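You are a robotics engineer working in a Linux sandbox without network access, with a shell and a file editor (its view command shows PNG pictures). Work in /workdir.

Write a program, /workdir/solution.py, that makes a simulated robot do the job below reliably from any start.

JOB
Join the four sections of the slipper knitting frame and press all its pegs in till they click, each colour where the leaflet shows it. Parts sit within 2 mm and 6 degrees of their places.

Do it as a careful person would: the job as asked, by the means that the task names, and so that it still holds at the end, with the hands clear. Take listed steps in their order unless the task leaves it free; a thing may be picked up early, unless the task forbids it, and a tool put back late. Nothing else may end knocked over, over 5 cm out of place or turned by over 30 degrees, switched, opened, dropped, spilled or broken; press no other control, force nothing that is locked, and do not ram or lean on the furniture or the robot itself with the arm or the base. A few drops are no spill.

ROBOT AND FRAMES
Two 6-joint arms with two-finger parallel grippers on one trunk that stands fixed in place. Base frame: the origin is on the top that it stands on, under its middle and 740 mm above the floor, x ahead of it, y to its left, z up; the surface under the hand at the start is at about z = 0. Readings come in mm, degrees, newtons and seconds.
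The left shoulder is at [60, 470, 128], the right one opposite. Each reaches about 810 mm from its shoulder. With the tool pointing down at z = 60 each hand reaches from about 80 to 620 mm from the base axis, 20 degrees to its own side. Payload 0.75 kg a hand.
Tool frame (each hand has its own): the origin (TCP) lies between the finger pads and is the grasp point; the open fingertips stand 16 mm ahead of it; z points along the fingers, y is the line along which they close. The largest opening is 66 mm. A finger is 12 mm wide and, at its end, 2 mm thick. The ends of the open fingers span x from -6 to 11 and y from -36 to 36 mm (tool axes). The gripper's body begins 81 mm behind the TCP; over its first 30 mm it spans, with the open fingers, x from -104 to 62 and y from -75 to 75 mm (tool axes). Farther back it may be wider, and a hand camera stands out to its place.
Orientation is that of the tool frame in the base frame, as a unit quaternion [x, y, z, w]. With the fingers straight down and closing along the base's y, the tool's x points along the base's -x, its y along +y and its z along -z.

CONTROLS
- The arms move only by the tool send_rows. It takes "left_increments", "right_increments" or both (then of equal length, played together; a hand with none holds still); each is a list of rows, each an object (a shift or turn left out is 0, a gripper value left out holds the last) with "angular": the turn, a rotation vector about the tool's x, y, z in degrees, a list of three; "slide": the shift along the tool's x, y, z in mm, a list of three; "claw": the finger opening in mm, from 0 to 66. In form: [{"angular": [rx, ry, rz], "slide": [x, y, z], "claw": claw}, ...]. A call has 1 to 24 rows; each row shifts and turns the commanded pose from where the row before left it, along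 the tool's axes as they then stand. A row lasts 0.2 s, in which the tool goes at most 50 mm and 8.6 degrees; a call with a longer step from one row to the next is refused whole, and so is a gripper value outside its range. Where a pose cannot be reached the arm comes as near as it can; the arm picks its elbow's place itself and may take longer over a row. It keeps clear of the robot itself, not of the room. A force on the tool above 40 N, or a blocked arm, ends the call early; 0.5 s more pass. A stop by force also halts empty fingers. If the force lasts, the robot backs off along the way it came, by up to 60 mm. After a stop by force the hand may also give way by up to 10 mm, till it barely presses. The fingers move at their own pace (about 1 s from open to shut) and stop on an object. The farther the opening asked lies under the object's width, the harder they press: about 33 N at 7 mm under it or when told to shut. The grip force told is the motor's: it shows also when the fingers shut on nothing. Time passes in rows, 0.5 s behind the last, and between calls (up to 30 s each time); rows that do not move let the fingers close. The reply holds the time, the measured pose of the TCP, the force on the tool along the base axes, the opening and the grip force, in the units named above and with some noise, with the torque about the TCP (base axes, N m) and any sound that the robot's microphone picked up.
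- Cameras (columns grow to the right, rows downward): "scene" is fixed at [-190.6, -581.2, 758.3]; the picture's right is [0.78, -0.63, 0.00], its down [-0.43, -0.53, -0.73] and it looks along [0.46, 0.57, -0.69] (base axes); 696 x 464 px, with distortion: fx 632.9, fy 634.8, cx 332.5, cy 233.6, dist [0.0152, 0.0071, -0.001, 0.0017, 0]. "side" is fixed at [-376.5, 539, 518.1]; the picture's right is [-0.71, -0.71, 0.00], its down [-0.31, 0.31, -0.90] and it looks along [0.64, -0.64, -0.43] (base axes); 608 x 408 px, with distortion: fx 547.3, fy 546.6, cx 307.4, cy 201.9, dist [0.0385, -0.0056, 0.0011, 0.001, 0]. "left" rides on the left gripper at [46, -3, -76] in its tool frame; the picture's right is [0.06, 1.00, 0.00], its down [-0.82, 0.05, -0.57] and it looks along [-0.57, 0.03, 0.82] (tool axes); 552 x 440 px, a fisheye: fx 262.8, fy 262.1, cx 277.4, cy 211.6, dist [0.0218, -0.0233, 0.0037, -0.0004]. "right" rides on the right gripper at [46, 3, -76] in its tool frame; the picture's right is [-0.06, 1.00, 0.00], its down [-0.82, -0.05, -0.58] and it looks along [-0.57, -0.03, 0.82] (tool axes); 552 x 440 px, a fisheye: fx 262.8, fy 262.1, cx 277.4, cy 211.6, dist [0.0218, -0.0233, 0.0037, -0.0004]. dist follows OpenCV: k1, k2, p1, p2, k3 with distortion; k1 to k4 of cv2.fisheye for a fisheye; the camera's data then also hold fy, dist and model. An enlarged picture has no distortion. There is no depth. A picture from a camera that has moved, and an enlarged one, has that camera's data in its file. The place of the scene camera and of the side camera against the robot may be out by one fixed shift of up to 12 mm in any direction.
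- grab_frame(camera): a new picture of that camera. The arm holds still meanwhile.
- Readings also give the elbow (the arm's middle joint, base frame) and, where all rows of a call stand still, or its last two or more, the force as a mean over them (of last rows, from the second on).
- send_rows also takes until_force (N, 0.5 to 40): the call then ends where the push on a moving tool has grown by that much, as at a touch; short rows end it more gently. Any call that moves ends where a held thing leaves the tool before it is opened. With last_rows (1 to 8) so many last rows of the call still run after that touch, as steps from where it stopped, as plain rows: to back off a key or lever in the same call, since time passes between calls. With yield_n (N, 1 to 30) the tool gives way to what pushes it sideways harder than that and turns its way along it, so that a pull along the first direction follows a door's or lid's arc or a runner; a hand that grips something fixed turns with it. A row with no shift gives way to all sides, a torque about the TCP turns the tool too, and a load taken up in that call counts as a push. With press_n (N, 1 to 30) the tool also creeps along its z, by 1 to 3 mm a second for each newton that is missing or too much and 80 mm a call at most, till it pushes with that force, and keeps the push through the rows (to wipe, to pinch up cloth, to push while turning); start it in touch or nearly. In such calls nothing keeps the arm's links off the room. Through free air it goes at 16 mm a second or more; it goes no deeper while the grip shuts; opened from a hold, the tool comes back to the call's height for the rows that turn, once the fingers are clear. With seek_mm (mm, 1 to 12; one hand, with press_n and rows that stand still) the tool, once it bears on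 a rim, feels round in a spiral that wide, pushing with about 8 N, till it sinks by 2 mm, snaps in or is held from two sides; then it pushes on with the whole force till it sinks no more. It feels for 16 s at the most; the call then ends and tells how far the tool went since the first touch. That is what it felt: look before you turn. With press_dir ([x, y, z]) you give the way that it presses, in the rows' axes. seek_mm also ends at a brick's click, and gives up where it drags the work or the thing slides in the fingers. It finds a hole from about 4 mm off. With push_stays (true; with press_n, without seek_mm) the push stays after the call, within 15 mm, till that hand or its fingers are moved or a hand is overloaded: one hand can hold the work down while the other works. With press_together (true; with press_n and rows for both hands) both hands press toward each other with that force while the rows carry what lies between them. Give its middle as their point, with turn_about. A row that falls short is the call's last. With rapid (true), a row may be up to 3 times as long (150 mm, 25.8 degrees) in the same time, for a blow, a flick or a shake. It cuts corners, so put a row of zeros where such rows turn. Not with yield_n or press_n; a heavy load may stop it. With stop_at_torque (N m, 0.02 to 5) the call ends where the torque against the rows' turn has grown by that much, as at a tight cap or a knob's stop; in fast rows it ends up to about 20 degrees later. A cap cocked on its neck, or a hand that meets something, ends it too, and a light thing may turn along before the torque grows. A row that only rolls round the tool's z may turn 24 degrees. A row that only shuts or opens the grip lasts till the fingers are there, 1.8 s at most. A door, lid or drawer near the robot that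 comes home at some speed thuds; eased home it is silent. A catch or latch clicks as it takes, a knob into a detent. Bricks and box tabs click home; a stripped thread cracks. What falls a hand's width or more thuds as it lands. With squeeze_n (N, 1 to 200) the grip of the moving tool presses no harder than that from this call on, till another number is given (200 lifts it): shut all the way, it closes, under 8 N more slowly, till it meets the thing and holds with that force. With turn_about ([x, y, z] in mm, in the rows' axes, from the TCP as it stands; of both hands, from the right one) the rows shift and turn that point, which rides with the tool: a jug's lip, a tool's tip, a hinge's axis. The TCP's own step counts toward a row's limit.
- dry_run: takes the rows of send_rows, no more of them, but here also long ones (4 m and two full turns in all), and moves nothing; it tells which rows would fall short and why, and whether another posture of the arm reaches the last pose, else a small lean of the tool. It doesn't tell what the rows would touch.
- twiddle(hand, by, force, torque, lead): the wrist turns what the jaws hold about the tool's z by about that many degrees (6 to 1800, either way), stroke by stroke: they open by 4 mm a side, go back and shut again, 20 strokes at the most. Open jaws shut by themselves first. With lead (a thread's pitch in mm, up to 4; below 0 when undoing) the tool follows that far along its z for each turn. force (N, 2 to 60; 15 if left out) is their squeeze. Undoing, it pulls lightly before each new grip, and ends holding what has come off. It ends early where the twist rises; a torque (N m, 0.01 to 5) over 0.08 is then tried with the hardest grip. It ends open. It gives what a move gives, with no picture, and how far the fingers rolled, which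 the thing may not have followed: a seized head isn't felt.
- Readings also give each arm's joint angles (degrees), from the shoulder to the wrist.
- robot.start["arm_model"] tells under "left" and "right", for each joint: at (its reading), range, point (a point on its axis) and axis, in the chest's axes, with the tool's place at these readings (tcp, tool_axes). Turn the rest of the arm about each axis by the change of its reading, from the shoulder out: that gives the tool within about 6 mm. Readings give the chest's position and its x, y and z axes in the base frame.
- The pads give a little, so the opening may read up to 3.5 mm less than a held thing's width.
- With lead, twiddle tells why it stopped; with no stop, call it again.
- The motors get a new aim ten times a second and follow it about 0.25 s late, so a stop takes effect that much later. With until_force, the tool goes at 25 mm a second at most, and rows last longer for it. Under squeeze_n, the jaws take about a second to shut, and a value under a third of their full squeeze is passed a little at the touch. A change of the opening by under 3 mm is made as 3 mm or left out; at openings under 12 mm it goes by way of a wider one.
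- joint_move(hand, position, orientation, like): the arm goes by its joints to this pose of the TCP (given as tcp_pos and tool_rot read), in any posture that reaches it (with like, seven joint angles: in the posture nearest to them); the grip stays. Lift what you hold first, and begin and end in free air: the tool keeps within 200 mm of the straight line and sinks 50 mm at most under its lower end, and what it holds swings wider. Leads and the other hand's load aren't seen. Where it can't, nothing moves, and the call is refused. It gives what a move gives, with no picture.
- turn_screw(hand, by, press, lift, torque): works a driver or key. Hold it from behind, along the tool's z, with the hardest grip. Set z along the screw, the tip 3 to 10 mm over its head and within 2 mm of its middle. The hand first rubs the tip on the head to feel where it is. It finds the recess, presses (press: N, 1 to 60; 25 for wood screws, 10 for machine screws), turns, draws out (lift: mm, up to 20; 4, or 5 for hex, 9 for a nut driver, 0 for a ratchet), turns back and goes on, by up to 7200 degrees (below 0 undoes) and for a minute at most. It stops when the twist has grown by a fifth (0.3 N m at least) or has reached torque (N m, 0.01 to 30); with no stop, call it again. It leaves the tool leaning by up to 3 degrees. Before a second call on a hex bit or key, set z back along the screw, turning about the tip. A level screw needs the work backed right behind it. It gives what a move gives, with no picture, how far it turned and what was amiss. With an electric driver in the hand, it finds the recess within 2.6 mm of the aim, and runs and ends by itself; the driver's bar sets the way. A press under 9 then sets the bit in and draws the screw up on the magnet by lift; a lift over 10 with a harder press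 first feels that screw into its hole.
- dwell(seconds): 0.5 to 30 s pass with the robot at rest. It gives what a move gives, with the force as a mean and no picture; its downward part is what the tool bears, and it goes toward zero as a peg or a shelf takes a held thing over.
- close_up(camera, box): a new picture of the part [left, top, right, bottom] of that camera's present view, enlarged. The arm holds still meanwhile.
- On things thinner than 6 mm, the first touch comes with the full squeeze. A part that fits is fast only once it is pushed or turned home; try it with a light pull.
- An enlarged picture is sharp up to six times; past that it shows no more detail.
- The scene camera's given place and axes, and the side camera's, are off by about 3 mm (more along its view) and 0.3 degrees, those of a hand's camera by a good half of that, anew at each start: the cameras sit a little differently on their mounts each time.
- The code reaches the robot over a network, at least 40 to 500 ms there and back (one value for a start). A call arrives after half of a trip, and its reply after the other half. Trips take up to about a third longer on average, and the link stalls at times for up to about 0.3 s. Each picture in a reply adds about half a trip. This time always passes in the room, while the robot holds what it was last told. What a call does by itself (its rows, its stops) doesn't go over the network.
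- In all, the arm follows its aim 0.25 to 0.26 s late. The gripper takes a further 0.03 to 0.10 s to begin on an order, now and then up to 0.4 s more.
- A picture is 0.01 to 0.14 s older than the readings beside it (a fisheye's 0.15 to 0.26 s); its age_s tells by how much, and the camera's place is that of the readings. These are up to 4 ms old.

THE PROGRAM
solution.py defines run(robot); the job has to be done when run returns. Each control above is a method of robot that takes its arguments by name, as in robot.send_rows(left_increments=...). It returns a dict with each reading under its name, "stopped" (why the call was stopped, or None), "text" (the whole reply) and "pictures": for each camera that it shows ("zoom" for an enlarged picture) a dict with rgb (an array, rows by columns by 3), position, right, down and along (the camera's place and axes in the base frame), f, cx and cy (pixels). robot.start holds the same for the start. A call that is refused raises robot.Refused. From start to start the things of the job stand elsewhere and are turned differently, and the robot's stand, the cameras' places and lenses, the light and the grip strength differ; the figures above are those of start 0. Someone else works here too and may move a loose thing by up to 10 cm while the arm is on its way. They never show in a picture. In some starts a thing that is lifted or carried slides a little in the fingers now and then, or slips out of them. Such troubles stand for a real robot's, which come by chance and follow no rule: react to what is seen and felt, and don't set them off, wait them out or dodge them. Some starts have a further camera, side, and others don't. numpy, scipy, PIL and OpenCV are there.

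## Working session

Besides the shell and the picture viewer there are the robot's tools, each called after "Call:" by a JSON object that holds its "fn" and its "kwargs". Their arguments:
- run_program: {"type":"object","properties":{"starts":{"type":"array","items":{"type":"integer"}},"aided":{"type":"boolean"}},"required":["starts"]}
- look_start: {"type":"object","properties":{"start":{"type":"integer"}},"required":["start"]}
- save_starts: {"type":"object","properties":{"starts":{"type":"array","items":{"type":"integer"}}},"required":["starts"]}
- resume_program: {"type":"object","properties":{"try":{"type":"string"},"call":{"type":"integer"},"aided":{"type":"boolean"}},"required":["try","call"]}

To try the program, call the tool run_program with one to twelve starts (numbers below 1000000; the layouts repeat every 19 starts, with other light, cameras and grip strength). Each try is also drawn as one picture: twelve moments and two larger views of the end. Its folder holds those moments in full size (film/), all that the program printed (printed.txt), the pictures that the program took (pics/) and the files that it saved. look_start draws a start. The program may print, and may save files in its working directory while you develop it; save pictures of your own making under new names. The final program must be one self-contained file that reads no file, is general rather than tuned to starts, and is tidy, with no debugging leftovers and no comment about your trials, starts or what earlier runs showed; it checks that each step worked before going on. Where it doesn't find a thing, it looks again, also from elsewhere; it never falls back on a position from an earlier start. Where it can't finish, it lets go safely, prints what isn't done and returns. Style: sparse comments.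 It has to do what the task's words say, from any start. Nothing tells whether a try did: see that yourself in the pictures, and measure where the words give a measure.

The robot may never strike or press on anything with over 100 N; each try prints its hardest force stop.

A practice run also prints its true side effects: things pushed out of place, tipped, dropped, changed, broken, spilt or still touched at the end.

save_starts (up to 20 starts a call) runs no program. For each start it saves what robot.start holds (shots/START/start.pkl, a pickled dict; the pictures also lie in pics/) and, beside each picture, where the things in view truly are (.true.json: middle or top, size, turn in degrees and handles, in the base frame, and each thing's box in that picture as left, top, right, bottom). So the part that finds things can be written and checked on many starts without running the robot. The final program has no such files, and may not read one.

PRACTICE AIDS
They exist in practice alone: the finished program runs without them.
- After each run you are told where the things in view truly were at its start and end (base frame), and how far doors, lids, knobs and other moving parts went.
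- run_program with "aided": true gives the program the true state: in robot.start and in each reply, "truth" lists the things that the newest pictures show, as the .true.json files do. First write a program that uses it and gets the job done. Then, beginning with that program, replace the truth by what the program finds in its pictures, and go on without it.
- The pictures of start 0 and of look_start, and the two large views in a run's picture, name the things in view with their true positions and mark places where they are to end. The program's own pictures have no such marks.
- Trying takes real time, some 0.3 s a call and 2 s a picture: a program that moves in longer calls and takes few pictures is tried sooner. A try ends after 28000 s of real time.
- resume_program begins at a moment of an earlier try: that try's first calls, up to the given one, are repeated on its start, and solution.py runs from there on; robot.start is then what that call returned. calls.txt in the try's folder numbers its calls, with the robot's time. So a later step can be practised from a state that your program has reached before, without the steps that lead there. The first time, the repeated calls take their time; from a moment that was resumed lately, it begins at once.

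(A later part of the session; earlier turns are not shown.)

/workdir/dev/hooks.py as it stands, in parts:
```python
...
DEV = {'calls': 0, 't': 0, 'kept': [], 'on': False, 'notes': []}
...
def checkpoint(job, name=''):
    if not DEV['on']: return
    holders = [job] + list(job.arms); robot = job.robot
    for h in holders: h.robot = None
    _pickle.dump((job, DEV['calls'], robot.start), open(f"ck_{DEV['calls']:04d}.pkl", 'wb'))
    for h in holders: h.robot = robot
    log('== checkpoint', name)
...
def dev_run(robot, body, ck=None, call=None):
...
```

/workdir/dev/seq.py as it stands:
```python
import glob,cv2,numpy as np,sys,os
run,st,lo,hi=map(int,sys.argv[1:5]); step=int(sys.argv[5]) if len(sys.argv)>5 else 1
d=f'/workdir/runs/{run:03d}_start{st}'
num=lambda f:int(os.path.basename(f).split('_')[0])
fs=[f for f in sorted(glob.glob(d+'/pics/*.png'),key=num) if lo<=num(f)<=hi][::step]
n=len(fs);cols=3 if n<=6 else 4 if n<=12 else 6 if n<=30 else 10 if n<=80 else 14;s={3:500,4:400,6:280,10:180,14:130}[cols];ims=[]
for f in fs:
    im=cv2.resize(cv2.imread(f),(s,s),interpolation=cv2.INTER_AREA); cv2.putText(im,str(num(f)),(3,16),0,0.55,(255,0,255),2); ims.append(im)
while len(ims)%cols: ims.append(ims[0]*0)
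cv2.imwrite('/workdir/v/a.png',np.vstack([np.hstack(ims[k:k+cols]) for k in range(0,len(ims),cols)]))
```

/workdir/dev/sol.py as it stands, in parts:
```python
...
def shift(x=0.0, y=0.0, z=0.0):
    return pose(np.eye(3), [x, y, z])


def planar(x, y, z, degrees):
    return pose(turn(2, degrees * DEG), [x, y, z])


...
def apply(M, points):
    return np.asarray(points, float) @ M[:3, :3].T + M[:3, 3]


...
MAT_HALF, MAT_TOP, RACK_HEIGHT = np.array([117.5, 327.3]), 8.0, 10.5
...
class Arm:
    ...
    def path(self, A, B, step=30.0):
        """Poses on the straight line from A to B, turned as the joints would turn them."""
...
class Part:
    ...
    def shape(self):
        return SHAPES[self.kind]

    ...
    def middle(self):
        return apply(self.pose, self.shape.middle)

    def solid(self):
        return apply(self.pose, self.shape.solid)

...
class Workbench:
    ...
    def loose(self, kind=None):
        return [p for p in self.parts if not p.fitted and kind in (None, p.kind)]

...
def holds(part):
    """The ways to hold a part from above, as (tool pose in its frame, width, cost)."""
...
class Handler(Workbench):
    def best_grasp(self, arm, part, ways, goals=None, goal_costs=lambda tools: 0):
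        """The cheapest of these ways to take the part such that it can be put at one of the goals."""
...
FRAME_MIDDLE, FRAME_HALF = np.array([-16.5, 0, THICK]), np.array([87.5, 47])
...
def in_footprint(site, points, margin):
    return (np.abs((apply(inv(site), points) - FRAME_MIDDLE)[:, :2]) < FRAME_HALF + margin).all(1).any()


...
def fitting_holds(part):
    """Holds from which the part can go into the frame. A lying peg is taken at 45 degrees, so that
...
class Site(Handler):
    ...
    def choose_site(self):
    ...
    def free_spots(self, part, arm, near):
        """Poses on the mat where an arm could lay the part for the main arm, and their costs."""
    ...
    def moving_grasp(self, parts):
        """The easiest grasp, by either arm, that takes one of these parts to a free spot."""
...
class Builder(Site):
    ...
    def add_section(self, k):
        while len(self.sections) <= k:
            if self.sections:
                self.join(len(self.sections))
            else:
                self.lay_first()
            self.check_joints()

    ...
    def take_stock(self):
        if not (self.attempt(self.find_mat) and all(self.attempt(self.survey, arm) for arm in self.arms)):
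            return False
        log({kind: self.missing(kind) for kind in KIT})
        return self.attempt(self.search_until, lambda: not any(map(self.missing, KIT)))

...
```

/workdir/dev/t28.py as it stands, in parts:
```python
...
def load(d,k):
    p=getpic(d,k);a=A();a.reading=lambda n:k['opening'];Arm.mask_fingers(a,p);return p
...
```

```bash
cd /workdir && cat src/f_job.py; cat dev/ex.py; cat dev/ends.py; python dev/ends.py 23
```

```text
# ---------------------------------------------------------------- looking about and travelling

TILE = 95.0


def square(point, half):
    return at_height(box(half, half), 0) + point


def around(points, margin):
    return np.vstack([points + margin * k * e for e in np.eye(3) for k in (1, -1)])


class Workbench:
    """The two arms and what is known of the parts."""

    def __init__(self, robot):
        self.robot, self.parts, self.load, self.bumped, self.searches = robot, [], None, None, 0
        self.arms, self.posts = [Arm(robot, side) for side in ('left', 'right')], []

    def find_mat(self):
        """Places the robot against the mat; looks again with the hands drawn back if need be."""
        pictures = {name: data for name, data in self.robot.start['pictures'].items()
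                    if name in ('scene', 'side')}
        share, M = max((locate_mat(Picture(data)) for data in pictures.values()), key=by_score)
        if share < 0.55:
            for arm in self.arms:
                arm.move(arm.rest_pose())
            share, M = max((locate_mat(Picture(self.robot.grab_frame(camera=name)['pictures'][name]))
                            for name in pictures), key=by_score)
        if share < 0.35:
            raise Setback('the mat is not to be seen')
        base = inv(M)
        self.posts = [(base[:2, 3], 70, 100), (base[:2, 3], 45, 1000)]
        for arm in self.arms:
            arm.first_base = base
            self.posts.append((arm.shoulder[:2], 105, 75))

    def relief(self, without=(), blocks=()):
        reach = max([LEAFLET] + [part.solid()[:, 0].max() + 8 for part in without])
        return Relief([p for p in self.parts if p not in without], self.posts, reach, blocks)

    def loose(self, kind=None):
        return [p for p in self.parts if not p.fitted and kind in (None, p.kind)]

    def missing(self, kind):
        return KIT[kind] - sum(p.kind == kind for p in self.parts)

    def other(self, arm):
        return self.arms[arm is self.arms[0]]

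    def carries(self, arm):
        return self.load is not None and self.load.grasp.arm is arm

    def travel(self, arm, goal, claw=None, rest=2):
        """Goes to a pose through free air, with or without a part in the hand."""
        relief, start = self.relief(), arm.pose()
        body = np.vstack([GRIPPER_BODY, finger_points(max(arm.reading('opening'), claw or 0))])
        if self.carries(arm):
            body, claw = np.vstack([body, apply(self.load.held, self.load.shape.solid[::3])]), None

        def room(poses):
            poses = np.array(poses)
            return np.minimum(relief.room(apply_all(poses, body), 12), 20 + 5 * arm.margin(poses))

        def route(lift, aside):
            height = max(start[2, 3], goal[2, 3]) + lift
            A, B = (shift(z=height - M[2, 3]) @ M if lift else M for M in (start, goal))
            across = arm.path(A, B)
            bow = aside * np.sin(np.pi * np.arange(1, len(across) + 1) / len(across))
            across = [shift(x=b) @ M for b, M in zip(bow, across)]
            return across, (arm.path(start, A) + across + arm.path(B, goal) if lift else across)

        near = np.linalg.norm(offset(start, goal) * [1, 1, 1, 100, 100, 100]) < 50
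        needed = min(14, room([start, goal]).min() - 2) if near else 14
        best = None
        for lift, aside in [(0, 0), (1, 0), (15, 0), (30, 0), (50, 0), (20, -50), (20, 50), (80, 0),
                            (80, -90), (80, 90), (140, 0), (140, -90), (140, 90)]:
            across, poses = route(lift, aside)
            free = room(across).min()
            if best is None or free > best[0] + 3:
                best = free, poses
            if free >= needed:
                best = free, poses
                break
        arm.follow(best[1], rest=rest, claw=claw)

    def park(self, arm):
        if np.linalg.norm((arm.pose() - arm.rest_pose())[:3, 3]) > 40:
            self.travel(arm, arm.rest_pose(), rest=0)

    def viewpoint(self, arm, point, distance, like=None):
        """A free tool pose that sees the point from above, or at about the yaw and tilt in like."""
        yaw, tilt, lean = grid(np.arange(-180, 180, 15), np.arange(-45, 46, 7.5), np.arange(-30, 31, 10))
        R = pointing(yaw, tilt, lean)
        sight = R @ SIGHT
        poses = pose(R, point - distance * sight - R @ arm.mount[:3, 3])
        margin = arm.margin(poses)
        cost = np.arccos(-sight[:, 2]) / DEG + 0.5 * np.maximum(0, 15 - margin)
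        if like is None:
            cost += 0.04 * np.abs(arm.joints_for(poses) - arm.joints()).max(1) / DEG
        else:
            cost = 0.2 * cost + 0.5 * np.abs(wrap(yaw - like[0])) + np.abs(tilt - like[1])
        relief = self.relief()
        for k in np.argsort(cost):
            if margin[k] > 3 and relief.hand_room(poses[k], 66) > 20:
                return poses[k]
        return None

    def go_and_see(self, arm, point, distance, like=None):
        M = self.viewpoint(arm, point, distance, like)
        if M is not None:
            self.park(self.other(arm))
            self.travel(arm, M, claw=66)
        return M is not None

    def tiles(self, arm):
        spots = [np.array([x, y, MAT_TOP]) for y in np.arange(-375, 376, 150) for x in (-105, 20, 145)]
        mine = [s for s in spots if np.linalg.norm(s - arm.shoulder)
                <= np.linalg.norm(s - self.other(arm).shoulder)]
        return sorted(mine, key=lambda s: (-np.linalg.norm(s[1] - arm.shoulder[1]),
                                           s[0] * (-1) ** round(s[1] / 150 - 0.5)))

    def survey(self, arm):
        """Calibrates the arm against the mat while it photographs its side of the table."""
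        side = np.sign(arm.shoulder[1])
        wholes, pictures = [], []
        for y, yaw, tilt, distance in [(150, 0, 7, 320), (210, 50, 30, 300), (120, -60, 25, 280),
                                       (170, -90, -35, 260), (150, 90, -35, 260), (100, 90, 45, 240),
                                       (230, -130, 7, 220), (230, 130, 7, 220)]:
            if self.go_and_see(arm, np.array([0, side * y, MAT_TOP]), distance, (side * (yaw - 45), tilt)):
                wholes.append(arm.picture())
                arm.calibrate(wholes[-1:])
        for spot in self.tiles(arm):
            if self.go_and_see(arm, spot, 290):
                wholes.append(arm.picture())
                arm.calibrate(wholes[-1:])
                pictures.append((arm.picture(square(spot, TILE)), spot))
        arm.calibrate(wholes, afresh=True)
        log('calibrated', arm.side, arm.errors / np.r_[1, 1, 1, [DEG] * 15, 1, 1, 1, [DEG] * 3], len(arm.sightings))
        if len(arm.sightings) < 6:
            raise Setback(f'the {arm.side} hand has seen too little of the mat')
        for picture, spot in pictures:
            arm.place(picture)
            self.note(picture, spot)

    def note(self, picture, centre, half=TILE + 15):
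        """Brings the list of loose parts up to date with a picture."""
        fixed = [part for part in self.parts if part.fitted]
        found, picture = detect(picture, centre, half, fixed), picture.behind(fixed)
        for old in self.loose():
            if (seen_share(picture, old) > 0.9 and not any(clash(new, old) for new in found)
                    and follow_part(picture, old.kind, old.pose).share < 0.5):
                log('   gone', old.kind, old.middle)
                self.parts.remove(old)
        newcomers = [new for new in found if not any(clash(new, old) for old in self.parts)]
        for new in found:
            rivals = [old for old in self.parts if clash(new, old)]
            if all(new.share > old.share - 0.1 and not old.fitted for old in rivals):
                new.failures = max([0] + [old.failures for old in rivals])
                self.parts = [p for p in self.parts if p not in rivals] + [new]

        def belief(part):
            moved = any(new.kind == part.kind and np.linalg.norm(new.middle - part.middle) < 115
                        for new in newcomers)
            return part.share + (0.25 if part in found else -0.12 * moved)

        for part in sorted(self.loose(), key=belief):
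            if self.missing(part.kind) < 0:
                log('   extra', part.kind, part.middle, part.share)
                self.parts.remove(part)

    def look(self, point, distance=270, like=None):
        point = np.r_[point[:2], MAT_TOP]
        for arm in sorted(self.arms, key=lambda arm: np.linalg.norm(point - arm.shoulder)
                          + 0.3 * np.linalg.norm(point - arm.pose()[:3, 3])):
            if self.go_and_see(arm, point, distance, like):
                self.note(arm.picture(square(point, TILE)), point)
                return

    def seek(self, kind, point):
        """Looks for a part that has gone from this point, there and then all round it."""
        log('seek', kind, point)
        known = len(self.loose(kind))
        self.look(point)
        for spot in point[:2] + np.array(arc(110, 0, 300, 6)):
            if (self.missing(kind) > 0 and len(self.loose(kind)) <= known
                    and -260 < spot[0] < 220 and abs(spot[1]) < 480):
                self.look(spot)

    def search_until(self, found):
        """Goes over the whole table again, from other angles each time."""
        n = self.searches = self.searches + (not found())
        for arm in self.arms:
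            for spot in self.tiles(arm):
                if found():
                    return
                self.look(spot + [30 * (-1) ** n, 60 * (n % 3 - 1), 0], 250,
                          (heading(spot - arm.shoulder) + 70 * (n % 3 - 1), 7 - 15 * (n % 2)))
from sol import *
S=np.array([1,1,1,DEG,DEG,DEG])
def sounds(arm):
    t=arm.reply['text'];return [l for l in t.split('\n') if not l.startswith(('left_','right_','t:','chest','right j','left j'))]
def state(arm,tag,local=None,goal=None):
    F=arm.reply.get(arm.side+'_mean force',arm.reading('contact_force'))
    log(tag,'' if local is None else offset(goal,arm.pose()@local)/S,'F',np.array(F),'T',arm.reading('wrist_torque'),'open',arm.reading('opening'),sounds(arm))
import glob,cv2,numpy as np,sys,os
ims=[]
for d in sorted(glob.glob(f'/workdir/runs/{int(sys.argv[1]):03d}_start*'),key=lambda d:int(d.split('start')[1])):
    fs=sorted(glob.glob(d+'/pics/*zoom*.png'),key=lambda f:int(os.path.basename(f).split('_')[0]))
    im=cv2.resize(cv2.imread(fs[-1]),(400,400),interpolation=cv2.INTER_AREA); cv2.putText(im,d.split('start')[1],(5,25),0,0.9,(0,255,255),2); ims.append(im)
while len(ims)%4: ims.append(ims[0]*0)
cv2.imwrite('/workdir/v/a.png',np.vstack([np.hstack(ims[k:k+4]) for k in range(0,len(ims),4)]))
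```

View /workdir/v/a.png

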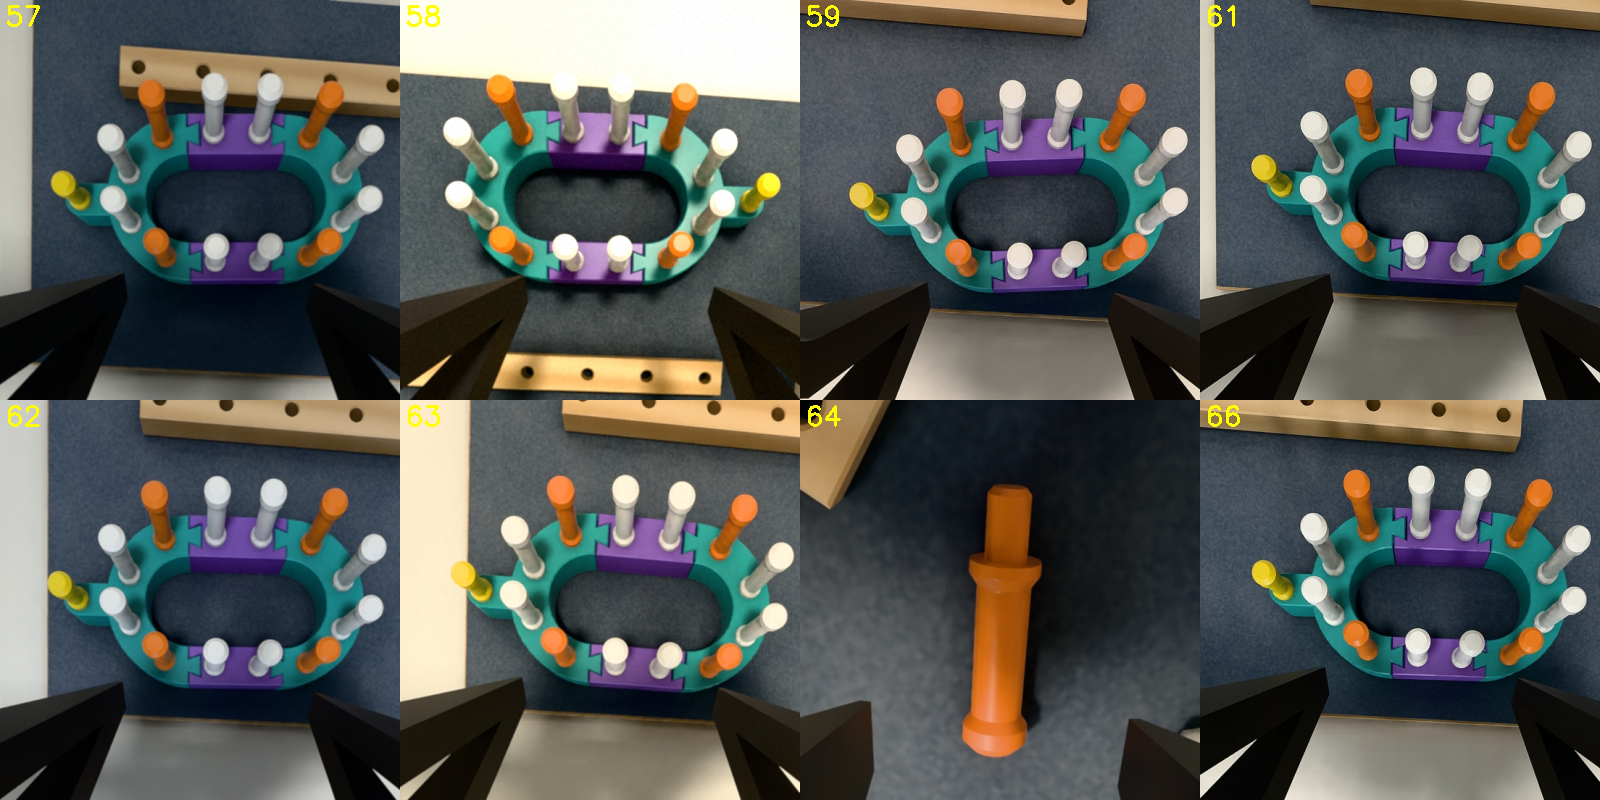

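```bash
cd /workdir && ls runs/023_start64 runs/023_start64/film; tail -30 runs/023_start64/calls.txt | cut -c1-200; cat build.sh; ls dev; grep -n "def dev_run" -A45 dev/*.py | grep -v "^dev/sol.py\|^dev/final" | head -90
```

```text
runs/023_start64:
calls.txt
film
film.png
pics
printed.txt
solution.py

runs/023_start64/film:
00_0s.png
01_18s.png
02_38s.png
03_57s.png
04_76s.png
05_92s.png
06_127s.png
07_154s.png
08_186s.png
09_230s.png
10_259s.png
11_295s.png
109 242.8 s send_rows
110 244.5 s send_rows
111 244.7 s close_up
112 246.5 s send_rows
113 248.3 s send_rows
114 249.4 s send_rows
115 250.9 s send_rows
116 252.4 s send_rows
117 252.6 s close_up
118 258.6 s send_rows
119 260.3 s send_rows
120 260.4 s close_up
121 262.3 s send_rows
122 264.2 s send_rows
123 265.7 s send_rows
124 267.1 s send_rows
125 268.4 s send_rows
126 270.3 s send_rows
127 270.4 s close_up
128 273.3 s send_rows
129 273.5 s close_up
130 275.3 s send_rows
131 277.1 s send_rows
132 278.2 s send_rows
133 279.7 s send_rows
134 281.1 s send_rows
135 281.3 s close_up
136 284.3 s send_rows
137 292.2 s send_rows
138 294.7 s send_rows
#!/bin/bash
cd /workdir; cat src/*.py dev/hooks.py > dev/sol.py; python -c "import sys; sys.path.insert(0,'dev'); import sol"
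__pycache__
a1.py
a2.py
ba.py
ba4.pkl
bad.pkl
bb4.pkl
c1.py
c2.py
dv.py
ends.py
ex.py
final.py
g1.py
g2.py
g3.pkl
g3.py
held.pkl
held_res.pkl
held_res2.pkl
hooks.py
k1.pkl
k1.py
k2.py
lg.sh
lib0.py
lint.py
m1.py
mont.py
s1.py
s2.py
sec.pkl
seq.py
sol.py
strip.py
sub.py
t1.py
t10.py
t11.py
t12.py
t13.py
t14.py
t15.py
t16.py
t17.py
t18.py
t19.py
t2.py
t20.py
t21.py
t22.py
t23.py
t24.py
t25.py
t26.py
t27.py
t28.py
t29.py
t3.py
t30.py
t31.py
t32.py
t33.py
t34.py
t4.py
t40.py
t41.py
t42.py
t43.py
t44.py
t45.py
t46.py
t5.py
t6.py
t7.py
t8.py
t9.py
vis0.py
vw.py
dev/hooks.py:33:def dev_run(robot, body, ck=None, call=None):
dev/hooks.py-34-    import traceback, time
dev/hooks.py-35-    DEV['on'] = True; DEV['out'] = open('log.txt', 'w'); job = None; start = None; t0 = time.time()
dev/hooks.py-36-    if ck:
dev/hooks.py-37-        job, DEV['calls'], start = _pickle.load(open(ck, 'rb'))
dev/hooks.py-38-    if call: DEV['calls'] = call
dev/hooks.py-39-    p = Proxy(robot, start)
dev/hooks.py-40-    if job:
dev/hooks.py-41-        for h in [job] + list(job.arms): h.robot = p
dev/hooks.py-42-        if 'left_tcp_pos' in robot.start:
dev/hooks.py-43-            for a in job.arms: a.reply = robot.start
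dev/hooks.py-44-    try: body(p, job)
dev/hooks.py-45-    except Abort as e: print('ABORT', e)
dev/hooks.py-46-    except Exception: print(traceback.format_exc())
dev/hooks.py-47-    finally:
dev/hooks.py-48-        _pickle.dump(dict(kept=DEV['kept'], calls=p.calls, notes=DEV['notes']), open('dev.pkl', 'wb')); print('real', round(time.time() - t0), 'calls', DEV['calls'], 't', DEV['t'])
--
```

```bash
cd /workdir && cat dev/hooks.py; cp solution.py ck/solution_023.py; cat > solution.py <<'E'
import sys; sys.path.insert(0,'/workdir/dev')
from ex import *
def body(robot,job):
    DEV['most']=1; DEV['until']=500
    job=job or Builder(robot); job.take_stock()
    try: job.add_section(0)
    finally: checkpoint(job)
def run(robot): dev_run(robot,body)
E
```

```text
import pickle as _pickle, os as _os
np.set_printoptions(precision=2, suppress=True, linewidth=200)
DEV = {'calls': 0, 't': 0, 'kept': [], 'on': False, 'notes': []}
def log(*a):
    print(f"[{DEV['calls']} {DEV['t']:.0f}]", *a, flush=True, file=DEV.get('out'))
class Abort(Exception): pass
def setback(trouble):
    log('SETBACK', str(trouble)[:150]); DEV['setbacks'] = DEV.get('setbacks', 0) + 1
    if DEV['setbacks'] > DEV.get('most', 6) or DEV['t'] > DEV.get('until', 3000): raise Abort('too many setbacks')
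def keep(arm, picture):
    picture.call = DEV['calls']
    DEV['kept'].append(dict(call=DEV['calls'], side=arm.side, joints=picture.joints, tool=picture.tool, camera=picture.camera,
        opening=arm.reading('opening'), data={k: v for k, v in picture.data.items() if k != 'rgb'}, marks=[]))
    picture.marks = DEV['kept'][-1]['marks']
def mark(picture, kind, M, share=0):
    if hasattr(picture, 'marks'): picture.marks.append((kind, inv(picture.camera) @ M, share))
def checkpoint(job, name=''):
    if not DEV['on']: return
    holders = [job] + list(job.arms); robot = job.robot
    for h in holders: h.robot = None
    _pickle.dump((job, DEV['calls'], robot.start), open(f"ck_{DEV['calls']:04d}.pkl", 'wb'))
    for h in holders: h.robot = robot
    log('== checkpoint', name)
class Proxy:
    def __init__(s, robot, start=None):
        s._r = robot; s.start = start or robot.start; s.Refused = robot.Refused; s.calls = []
    def __getattr__(s, n):
        f = getattr(s._r, n)
        def g(**kw):
            r = f(**kw); DEV['calls'] += 1; DEV['t'] = r.get('t', DEV['t'])
            s.calls.append((DEV['calls'], n, kw, {k: v for k, v in r.items() if k != 'pictures'})); return r
        return g
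def dev_run(robot, body, ck=None, call=None):
    import traceback, time
    DEV['on'] = True; DEV['out'] = open('log.txt', 'w'); job = None; start = None; t0 = time.time()
    if ck:
        job, DEV['calls'], start = _pickle.load(open(ck, 'rb'))
    if call: DEV['calls'] = call
    p = Proxy(robot, start)
    if job:
        for h in [job] + list(job.arms): h.robot = p
        if 'left_tcp_pos' in robot.start:
            for a in job.arms: a.reply = robot.start
    try: body(p, job)
    except Abort as e: print('ABORT', e)
    except Exception: print(traceback.format_exc())
    finally:
        _pickle.dump(dict(kept=DEV['kept'], calls=p.calls, notes=DEV['notes']), open('dev.pkl', 'wb')); print('real', round(time.time() - t0), 'calls', DEV['calls'], 't', DEV['t'])
```

View /workdir/runs/023_start64/film.png

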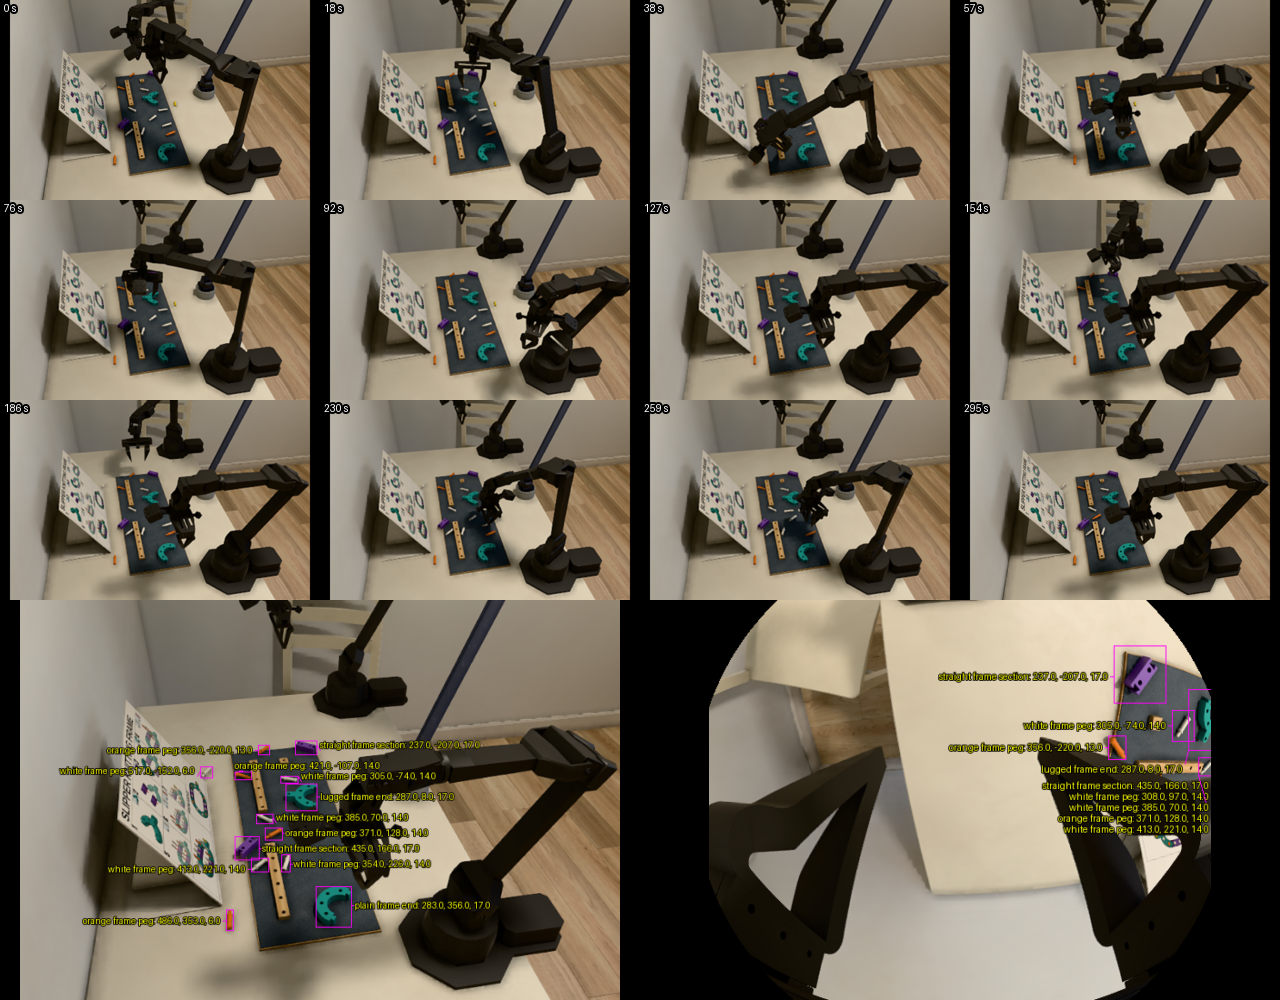

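Call:
{"fn": "run_program", "kwargs": {"starts": [64]}}

```text
start 64: the program ran to its end; ended at 232 s after 104 calls; force stops 0; side effects: none; picture: runs/024_start64/film.png
truly, at the start (base frame, mm): lugged frame end middle [287.0, 8.0, 17.0], turned -13.0 degrees; plain frame end middle [283.0, 356.0, 17.0], turned -37.0 degrees; straight frame section middle [237.0, -207.0, 17.0], turned 146.0 degrees; straight frame section middle [435.0, 166.0, 17.0], turned -133.0 degrees; orange frame peg middle [486.0, 353.0, 6.0], turned -5.0 degrees; white frame peg middle [299.0, 149.0, 14.0], turned 99.0 degrees; white frame peg middle [244.0, 203.0, 14.0], turned 46.0 degrees; orange frame peg middle [355.0, -220.0, 13.0], turned 151.0 degrees; white frame peg middle [386.0, 71.0, 14.0], turned -116.0 degrees; white frame peg middle [241.0, 101.0, 14.0], turned -178.0 degrees; orange frame peg middle [239.0, 257.0, 14.0], turned 57.0 degrees; white frame peg middle [356.0, 225.0, 14.0], turned 177.0 degrees; white frame peg middle [305.0, -73.0, 14.0], turned -95.0 degrees; orange frame peg middle [422.0, -106.0, 14.0], turned -143.0 degrees; white frame peg middle [414.0, 220.0, 14.0], turned 99.0 degrees; white frame peg middle [517.0, -152.0, 6.0], turned -121.0 degrees
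truly, at the end (base frame, mm): lugged frame end middle [287.0, 8.0, 17.0], turned -13.0 degrees; plain frame end middle [283.0, 356.0, 17.0], turned -37.0 degrees; straight frame section middle [237.0, -207.0, 17.0], turned 146.0 degrees; straight frame section middle [435.0, 166.0, 17.0], turned -133.0 degrees; orange frame peg middle [486.0, 353.0, 6.0], turned -5.0 degrees; white frame peg middle [301.0, 248.0, 14.0], turned 163.0 degrees; white frame peg middle [244.0, 205.0, 14.0], turned 104.0 degrees; orange frame peg middle [356.0, -220.0, 13.0], turned 157.0 degrees; white frame peg middle [385.0, 70.0, 14.0], turned -134.0 degrees; white frame peg middle [241.0, 102.0, 14.0], turned 93.0 degrees; orange frame peg middle [239.0, 259.0, 14.0], turned 107.0 degrees; white frame peg middle [354.0, 226.0, 14.0], turned 158.0 degrees; white frame peg middle [305.0, -74.0, 14.0], turned -118.0 degrees; orange frame peg middle [421.0, -107.0, 14.0], turned -125.0 degrees; white frame peg middle [413.0, 221.0, 14.0], turned 130.0 degrees; white frame peg middle [517.0, -152.0, 6.0], turned -121.0 degrees
Traceback (most recent call last):
  File "/workdir/dev/sol.py", line 2237, in dev_run
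    try: body(p, job)
         ~~~~^^^^^^^^
  File "solution.py", line 6, in body
    try: job.add_section(0)
         ~~~~~~~~~~~~~~~^^^
  File "/workdir/dev/sol.py", line 2035, in add_section
    self.lay_first()
    ~~~~~~~~~~~~~~^^
  File "/workdir/dev/sol.py", line 1951, in lay_first
    self.clear_site(18, but='lugged')
    ~~~~~~~~~~~~~~~^^^^^^^^^^^^^^^^^^
  File "/workdir/dev/sol.py", line 1719, in clear_site
    self.shift_one(self.moving_grasp(parts))
    ~~~~~~~~~~~~~~^^^^^^^^^^^^^^^^^^^^^^^^^^
  File "/workdir/dev/sol.py", line 1710, in shift_one
    self.take(grasp)
    ~~~~~~~~~^^^^^^^
  File "/workdir/dev/sol.py", line 1557, in take
    self.refit(arm, part)
    ~~~~~~~~~~^^^^^^^^^^^
  File "/workdir/dev/sol.py", line 1517, in refit
    raise Setback(f'the {part.kind} part was not where it had been')
sol.Setback: the white part was not where it had been

real 251 calls 104 t 231.4
```

```bash
cd /workdir && ls runs/024_start64 | head -20; grep -v "checkpoint" runs/024_start64/log.txt | cut -c1-220 | tail -40
```

```text
calls.txt
ck_0000.pkl
ck_0057.pkl
ck_0097.pkl
ck_0104.pkl
dev.pkl
film
film.png
log.txt
pics
printed.txt
solution.py
[57 96]   mat left 0.99 [-0.59  0.75 -0.29  0.12  0.07  0.05]
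[57 96]   mat left 0.97 [-2.33  0.8   0.91  0.23  0.25  0.31]
[57 96]   mat left 0.98 [ 0.04 -0.45 -0.78 -0.09 -0.14  0.07]
[57 96] calibrated left [11.28 -4.66  1.31 -0.38  0.4   0.53  0.47 -0.12 -0.6  -2.92  2.01 -1.71  0.    0.03  0.02 -0.   -0.22  0.06  1.49 -0.19 -2.46 -0.01 -0.06 -0.07] 20
[57 96] STEP survey (<sol.Arm object at 0x7f00a26c60d0>,)
[60 131]   mat right 0.94 [-4.48  1.22  6.21 -0.36 -0.44 -0.84]
[62 136]   mat right 0.91 [-0.88 -3.66 -0.41 -0.8  -0.15 -0.2 ]
[65 144]   mat right 1.0 [-1.84 -2.55 -2.1  -0.13  0.29  0.17]
[67 148]   mat right 0.87 [ 0.96  1.09  0.96 -0.13 -0.17 -0.21]
[70 157]   mat right 0.95 [-1.32 -1.34  0.22 -0.21  0.05  0.16]
[72 162]   mat right 0.93 [ 0.51 -0.51 -0.37 -0.17  0.01  0.05]
[76 175]   mat right 0.83 [ 1.8   0.08 -1.63 -0.05 -0.61 -0.19]
[79 186]   mat right 0.86 [ 3.    0.57  1.12  0.21 -0.64 -0.19]
[81 188]   mat right 0.97 [ 1.17  1.4   0.15  0.12 -0.17 -0.13]
[84 191]   mat right 0.9 [ 2.95  0.07  1.33  0.04 -0.51 -0.24]
[87 194]   mat right 0.92 [-1.19  0.94  0.19  0.09  0.15  0.07]
[90 197]   mat right 0.87 [-0.94 -0.26  0.   -0.03  0.16 -0.  ]
[93 199]   mat right 0.91 [-0.59 -0.8   0.49 -0.01  0.05  0.02]
[96 202]   mat right 0.9 [ 1.78  0.26 -0.49  0.01 -0.34 -0.16]
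[97 202]   mat right 0.94 [-2.03  2.53  1.72  0.53  0.29  0.25]
[97 202]   mat right 0.91 [ 0.2  -0.42 -0.55 -0.11 -0.01 -0.03]
[97 202]   mat right 1.0 [-2.39 -0.71 -1.61 -0.18  0.45  0.16]
[97 202]   mat right 0.88 [ 0.01  0.04  0.21  0.03  0.04 -0.04]
[97 202]   mat right 0.95 [-0.98 -0.88  0.07 -0.18  0.08  0.09]
[97 202]   mat right 0.93 [ 0.19 -0.24  0.04 -0.08 -0.03  0.06]
[97 202]   mat right 0.83 [ 1.07 -0.57 -0.47 -0.13 -0.37 -0.07]
[97 202]   mat right 0.86 [ 2.85  0.66  0.65  0.22 -0.56 -0.15]
[97 202]   mat right 0.97 [ 1.33  1.24 -0.37  0.12 -0.17 -0.13]
[97 202]   mat right 0.9 [ 3.07  0.18  1.15  0.1  -0.5  -0.23]
[97 202]   mat right 0.92 [-0.9   0.97  0.27  0.14  0.12  0.05]
[97 202]   mat right 0.87 [-0.64 -0.16 -0.09  0.    0.15 -0.01]
[97 202]   mat right 0.91 [-0.36 -0.76  0.24 -0.05  0.04 -0.  ]
[97 202]   mat right 0.9 [ 1.69  0.38 -0.63  0.01 -0.31 -0.15]
[97 202] calibrated right [-1.4  -3.69 -1.1  -0.02  0.13  0.27  0.16 -0.11  0.1  -1.45 -0.77 -0.52  0.    0.03  0.02 -0.15 -0.08  0.09  1.08 -0.4   1.68 -0.2   0.1   0.05] 14
[97 202] {'lugged': 0, 'plain': 0, 'straight': 0, 'white': 0, 'orange': 0, 'yellow': 0}
[97 202] STEP search_until (<function Builder.take_stock.<locals>.<lambda> at 0x7f00a207d440>,)
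[97 202] site left [-42.  131.5] 90.0
[97 202] take white [-23.98  46.34  14.33] left cost 2.5 26.2 0
[102 228]   refit white [(np.float64(0.0), np.float64(-1.0), array([ 0.87,  2.48, -0.74]))]
[102 228] seek white [-23.98  46.34  14.33]
```

```bash
cd /workdir && cp ck/solution_023.py solution.py && cat src/c_arm.py | sed -n 1,140p; cat > dev/v1.py <<'E'
import sys,pickle,time; sys.path.insert(0,'/workdir/dev')
from ex import *
job,_,_=pickle.load(open('/workdir/runs/024_start64/ck_0097.pkl','rb'))
for p in job.parts: print(p.kind,p.middle)
job.choose_site()
for k in range(12):
    parts=[p for p in job.loose() if p.kind!='lugged' and in_footprint(job.site,p.solid(),18)]
    print([(p.kind,p.middle.round()) for p in parts])
    if not parts: break
    g=job.moving_grasp(parts)
    if g is None:
        for p in parts:
            for arm in job.arms:
                b=job.best_grasp(arm,p,holds(p)); s,c=job.free_spots(p,arm,p.middle)
                print(p.kind,arm.side,b and b.cost,len(s),c[:5])
        break
    print('move',g.part.kind,g.part.middle,'->',apply(g.goal,g.part.shape.middle),g.cost,g.arm.side)
    g.part.pose=g.goal
E
python dev/v1.py
```

```text
# ---------------------------------------------------------------- arms

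SLACK = np.array([0.25, 0.55, 0.34, 0.11, 0.11, 0.3]) * DEG
STIFFNESS = np.array([3.5, 3.5, 3.8, 1.0, 1.8, 1.0]) / DEG
JOINT_LOW = np.array([-150, -95, 8, -135, 18, -168]) * DEG
JOINT_HIGH = np.array([150, 66, 165, 135, 120, 168]) * DEG
SIGHT = np.array([-np.sin(7 * DEG), 0, np.cos(7 * DEG)])
TIP = 16.0


class Setback(Exception):
    """A step did not work out and has to be tried afresh."""


class Lost(Setback):
    """The frame was not found in a picture."""


class Stopped(Setback):
    """A move ended early, by force or because the held part left the fingers."""


def finger_outline(opening, sides, depths, across=(0, 1), out=(0, 1)):
    """Points of the fingers' sections at these distances behind their tips."""
    side, d, across, out = grid(sides, depths, across, out)
    taper = np.minimum(d, 62)
    low, high = -1.7 - 0.17 * taper, 8.6 + 0.28 * taper
    return np.c_[low + across * (high - low), side * (opening / 2 + out * (2 + 0.32 * taper)), TIP - d]


class Linkage:
    """Waist, shoulder, elbow and a spherical wrist; all angles are zero with the arm upright."""

    def __init__(self, model, chest):
        used = [k for k, (low, high) in enumerate(model['range']) if high - low > 10]
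        back, points = np.eye(4), []
        for k in used:
            point = np.array(model['point'][k], float)
            points.append(apply(back, point))
            R = rotation(unit(np.array(model['axis'][k], float)) * -model['at'][k] * DEG)
            back = back @ pose(R, point - R @ point)
        self.shoulder = points[1] + chest
        self.upper = (points[2] - points[1]) * [1, 0, 1]
        self.fore = points[4][2] - points[2][2]
        self.hand = apply(back, model['tcp'])[2] - points[4][2]

    def chain(self, q):
        waist = turn(2, q[..., 0])
        elbow = self.shoulder + waist @ turn(1, q[..., 1]) @ self.upper
        forearm = waist @ turn(1, q[..., 1] + q[..., 2])
        wrist = elbow + self.fore * forearm[..., 2]
        R = forearm @ turn(2, q[..., 3]) @ turn(1, q[..., 4]) @ turn(2, q[..., 5])
        return waist[..., 1], elbow, forearm, wrist, R

    def forward(self, q):
        *_, wrist, R = self.chain(q)
        return pose(R, wrist + self.hand * R[..., 2])

    def inverse(self, M):
        w = M[..., :3, 3] - self.hand * M[..., :3, 2] - self.shoulder
        a, b, d = np.linalg.norm(self.upper), self.fore, np.linalg.norm(w, axis=-1)
        waist = np.arctan2(w[..., 1], w[..., 0])
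        slope = np.arccos(w[..., 2] / d)
        upper = slope - np.arccos(np.clip((a * a + d * d - b * b) / (2 * a * d), -1, 1))
        fore = slope + np.arccos(np.clip((b * b + d * d - a * a) / (2 * b * d), -1, 1))
        shoulder = upper - np.arctan2(self.upper[0], self.upper[2])
        R = turn(1, -fore) @ turn(2, -waist) @ M[..., :3, :3]
        return np.stack([waist, shoulder, fore - shoulder, np.arctan2(R[..., 1, 2], R[..., 0, 2]),
                         np.arccos(np.clip(R[..., 2, 2], -1, 1)),
                         np.arctan2(R[..., 2, 1], -R[..., 2, 0])], -1)

    def axes(self, q):
        """Each joint's axis and a point on it."""
        pitch, elbow, forearm, wrist, R = self.chain(q)
        wrist_pitch = (forearm @ turn(2, q[..., 3]))[..., 1]
        axes = np.stack([0 * pitch + UP, pitch, pitch, forearm[..., 2], wrist_pitch, R[..., 2]], -2)
        shoulder = 0 * elbow + self.shoulder
        return axes, np.stack([shoulder, shoulder, elbow, wrist, wrist, wrist], -2)

    def weight_torques(self, q):
        """Roughly what the arm's own weight puts on each joint, in N m."""
        axes, points = self.axes(q)
        shoulder, elbow, wrist = (points[..., k, :] for k in (1, 2, 3))
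        masses = [(1, 0.79, 0.26 * shoulder + 0.74 * elbow), (2, 0.73, 0.37 * elbow + 0.63 * wrist),
                  (5, 0.71, wrist + self.chain(q)[4] @ np.array([-22.0, 0, 98]))]
        return sum((np.arange(6) <= last)
                   * (np.cross(centre[..., None, :] - points, -9.81e-3 * kg * UP) * axes).sum(-1)
                   for last, kg, centre in masses)


class Arm:
    """One arm, with a model of how its true pose differs from the one that it reads."""

    # Base pose, joint offsets, joint flex per N m, camera mount.
    SPREAD = np.r_[20, 20, 3, np.array([0.5, 0.5, 1.5, 1, 3, 3, 3, 3, 3]) * DEG,
                   np.array([0.01, 0.2, 0.3, 0.5, 0.5, 0.5]) * DEG, 1.7, 1.7, 2.2, [0.2 * DEG] * 3]

    def __init__(self, robot, side):
        self.robot, self.side, self.reply = robot, side, robot.start
        self.links = Linkage(robot.start['arm_model'][side], robot.start['chest position'])
        self.first_base, self.errors, self.sightings = np.eye(4), np.zeros(24), []
        self.aim, self.strained, self.clicks = self.joints(), False, 0
        self.mount = inv(self.read_pose()) @ Picture(robot.start['pictures'][side]).told
        self.pictures_taken = 1

    @property
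    def shoulder(self):
        return apply(self.first_base, self.links.shoulder)

    def rest_pose(self):
        return pose(pointing(0), self.shoulder * [1, 1, 0] + [210, 0, 230])

    def reading(self, name):
        return np.array(self.reply[f'{self.side}_{name}'], float)

    def read_pose(self):
        *v, w = unit(self.reading('tool_rot'))
        R = rotation(2 * np.arctan2(np.linalg.norm(v), w) * unit(np.array(v)))
        return pose(R, self.reading('tcp_pos'))

    def joints(self):
        return self.links.inverse(self.read_pose())

    def bend(self, q, errors):
        return errors[6:12] + errors[12:18] * (self.links.weight_torques(q) - [0, 5, 3, 0, 0, 0])

    def true_pose(self, q, errors=None):
        errors = self.errors if errors is None else errors
        return nudge(self.first_base, errors) @ self.links.forward(q + self.bend(q, errors))

    def camera_pose(self, q, errors=None):
        errors = self.errors if errors is None else errors
        return self.true_pose(q, errors) @ nudge(self.mount, errors[18:])

    def joints_for(self, M):
        q = self.links.inverse(inv(nudge(self.first_base, self.errors)) @ M)
        return q - self.bend(q - self.bend(q, self.errors), self.errors)

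lugged [-42.24 -91.03  17.93]
yellow [-152.37  -40.62    2.93]
white [-78.35   1.3   15.61]
white [-23.98  46.34  14.33]
white [ 36.69 125.43  13.84]
white [-78.86 102.54  14.31]
white [ 61.9  -29.1   15.27]
straight [113.63  62.22  15.69]
orange [168.69 250.67   2.94]
white [ 92.38 115.69  15.37]
orange [-82.44 156.78  14.06]
plain [-33.   253.86  17.18]
straight [ -90.3  -307.42   15.44]
white [ -21.35 -172.87   13.22]
orange [  99.08 -210.99   13.42]
white [ 190.08 -259.36    5.04]
orange [  26.35 -324.17   12.98]
[0 0] site left [-42.  131.5] 90.0
[('white', array([-24.,  46.,  14.])), ('white', array([-79., 103.,  14.])), ('orange', array([-82., 157.,  14.]))]
move white [-23.98  46.34  14.33] -> [ 24. 276.  14.] 2.5224982197312236 left
[('white', array([-79., 103.,  14.])), ('orange', array([-82., 157.,  14.]))]
move white [-78.86 102.54  14.31] -> [-96. 264.  14.] 1.715000819184247 left
[('orange', array([-82., 157.,  14.]))]
move orange [-82.44 156.78  14.06] -> [ 96. 300.  14.] 2.568622845962474 left
[]
```

```bash
cd /workdir && cat > dev/v2.py <<'E'
import sys,pickle,time,copy; sys.path.insert(0,'/workdir/dev')
from ex import *
def load(): return pickle.load(open('/workdir/runs/024_start64/ck_0097.pkl','rb'))[0]
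for x,y in [(-42,131),(-42,145),(-42,165),(-42,185),(-42,205),(-58,165),(-26,165)]:
  job=load(); job.main=job.arms[0]; job.site=planar(x,y,MAT_TOP,90)@shift(x=-FRAME_MIDDLE[0])
  print('SITE',x,y)
  for k in range(12):
    parts=[p for p in job.loose() if p.kind!='lugged' and in_footprint(job.site,p.solid(),18)]
    if not parts:
        p=job.loose('lugged')[0]
        d=job.best_grasp(job.main,p,fitting_holds(p),job.site[None]); print('  direct',d and d.cost)
        g=job.moving_grasp([p]); print('  moving',g and g.cost)
        break
    g=job.moving_grasp(parts)
    if g is None:
        for p in parts:
            for arm in job.arms:
                b=job.best_grasp(arm,p,holds(p)); s,c=job.free_spots(p,arm,p.middle)
                print('  FAIL',p.kind,arm.side,b and b.cost,len(s),c[:5])
        break
    print('  move',g.part.kind,g.part.middle,'->',apply(g.goal,g.part.shape.middle),round(g.cost,1),g.arm.side)
    g.part.pose=g.goal
E
python dev/v2.py; python dev/seq.py 23 64 95 140 1
```

```text
SITE -42 131
  move white [-23.98  46.34  14.33] -> [  0. -24.  14.] 0.9 left
  move white [-78.86 102.54  14.31] -> [-84. 288.  14.] 2.0 left
  move orange [-82.44 156.78  14.06] -> [ 24. 288.  14.] 1.8 left
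  FAIL plain left 0.0 0 []
  FAIL plain right None 46 [inf inf inf inf inf]
SITE -42 145
  move white [-23.98  46.34  14.33] -> [-12.  12.  14.] 0.4 left
  move white [-78.86 102.54  14.31] -> [-72. 300.  14.] 2.1 left
  move orange [-82.44 156.78  14.06] -> [ 24. 300.  14.] 1.9 left
  move plain [-33.   253.86  17.18] -> [72. 12. 17.] 7.3 left
  direct 2.2
  moving 2.27243622181043
SITE -42 165
  move white [-23.98  46.34  14.33] -> [-24.  12.  14.] 0.2 left
  move white [-78.86 102.54  14.31] -> [  0. -24.  14.] 1.8 left
  move orange [-82.44 156.78  14.06] -> [ 96. 300.  14.] 2.6 left
  move plain [-33.   253.86  17.18] -> [72. 12. 17.] 7.3 left
  direct 2.2
  moving 2.290931658581141
SITE -42 185
  move white [-78.86 102.54  14.31] -> [-96.  36.  14.] 0.7 left
  move orange [-82.44 156.78  14.06] -> [ 0. 24. 14.] 1.9 left
  move plain [-33.   253.86  17.18] -> [60. 12. 17.] 7.4 left
  direct 2.2
  moving 2.27243622181043
SITE -42 205
  move white [-78.86 102.54  14.31] -> [-96.  60.  14.] 0.4 left
  move orange [-82.44 156.78  14.06] -> [ 0. 24. 14.] 1.9 left
  move plain [-33.   253.86  17.18] -> [60. 12. 17.] 7.4 left
  direct 2.2
  moving 2.27243622181043
SITE -58 165
  move white [-23.98  46.34  14.33] -> [-24.  12.  14.] 0.2 left
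  move white [-78.86 102.54  14.31] -> [  0. -24.  14.] 1.8 left
  move orange [-82.44 156.78  14.06] -> [ 96. 300.  14.] 2.6 left
  move plain [-33.   253.86  17.18] -> [72. 12. 17.] 7.3 left
  direct 2.2
  moving 2.290931658581141
SITE -26 165
  move white [-23.98  46.34  14.33] -> [-24.  12.  14.] 0.2 left
  move white [-78.86 102.54  14.31] -> [  0. -24.  14.] 1.8 left
  move orange [-82.44 156.78  14.06] -> [ 96. 300.  14.] 2.6 left
  move plain [-33.   253.86  17.18] -> [72. 12. 17.] 7.3 left
  move white [ 36.69 125.43  13.84] -> [-96. -84.  14.] 14.2 left
  direct 2.2
  moving 2.504568251146975
```

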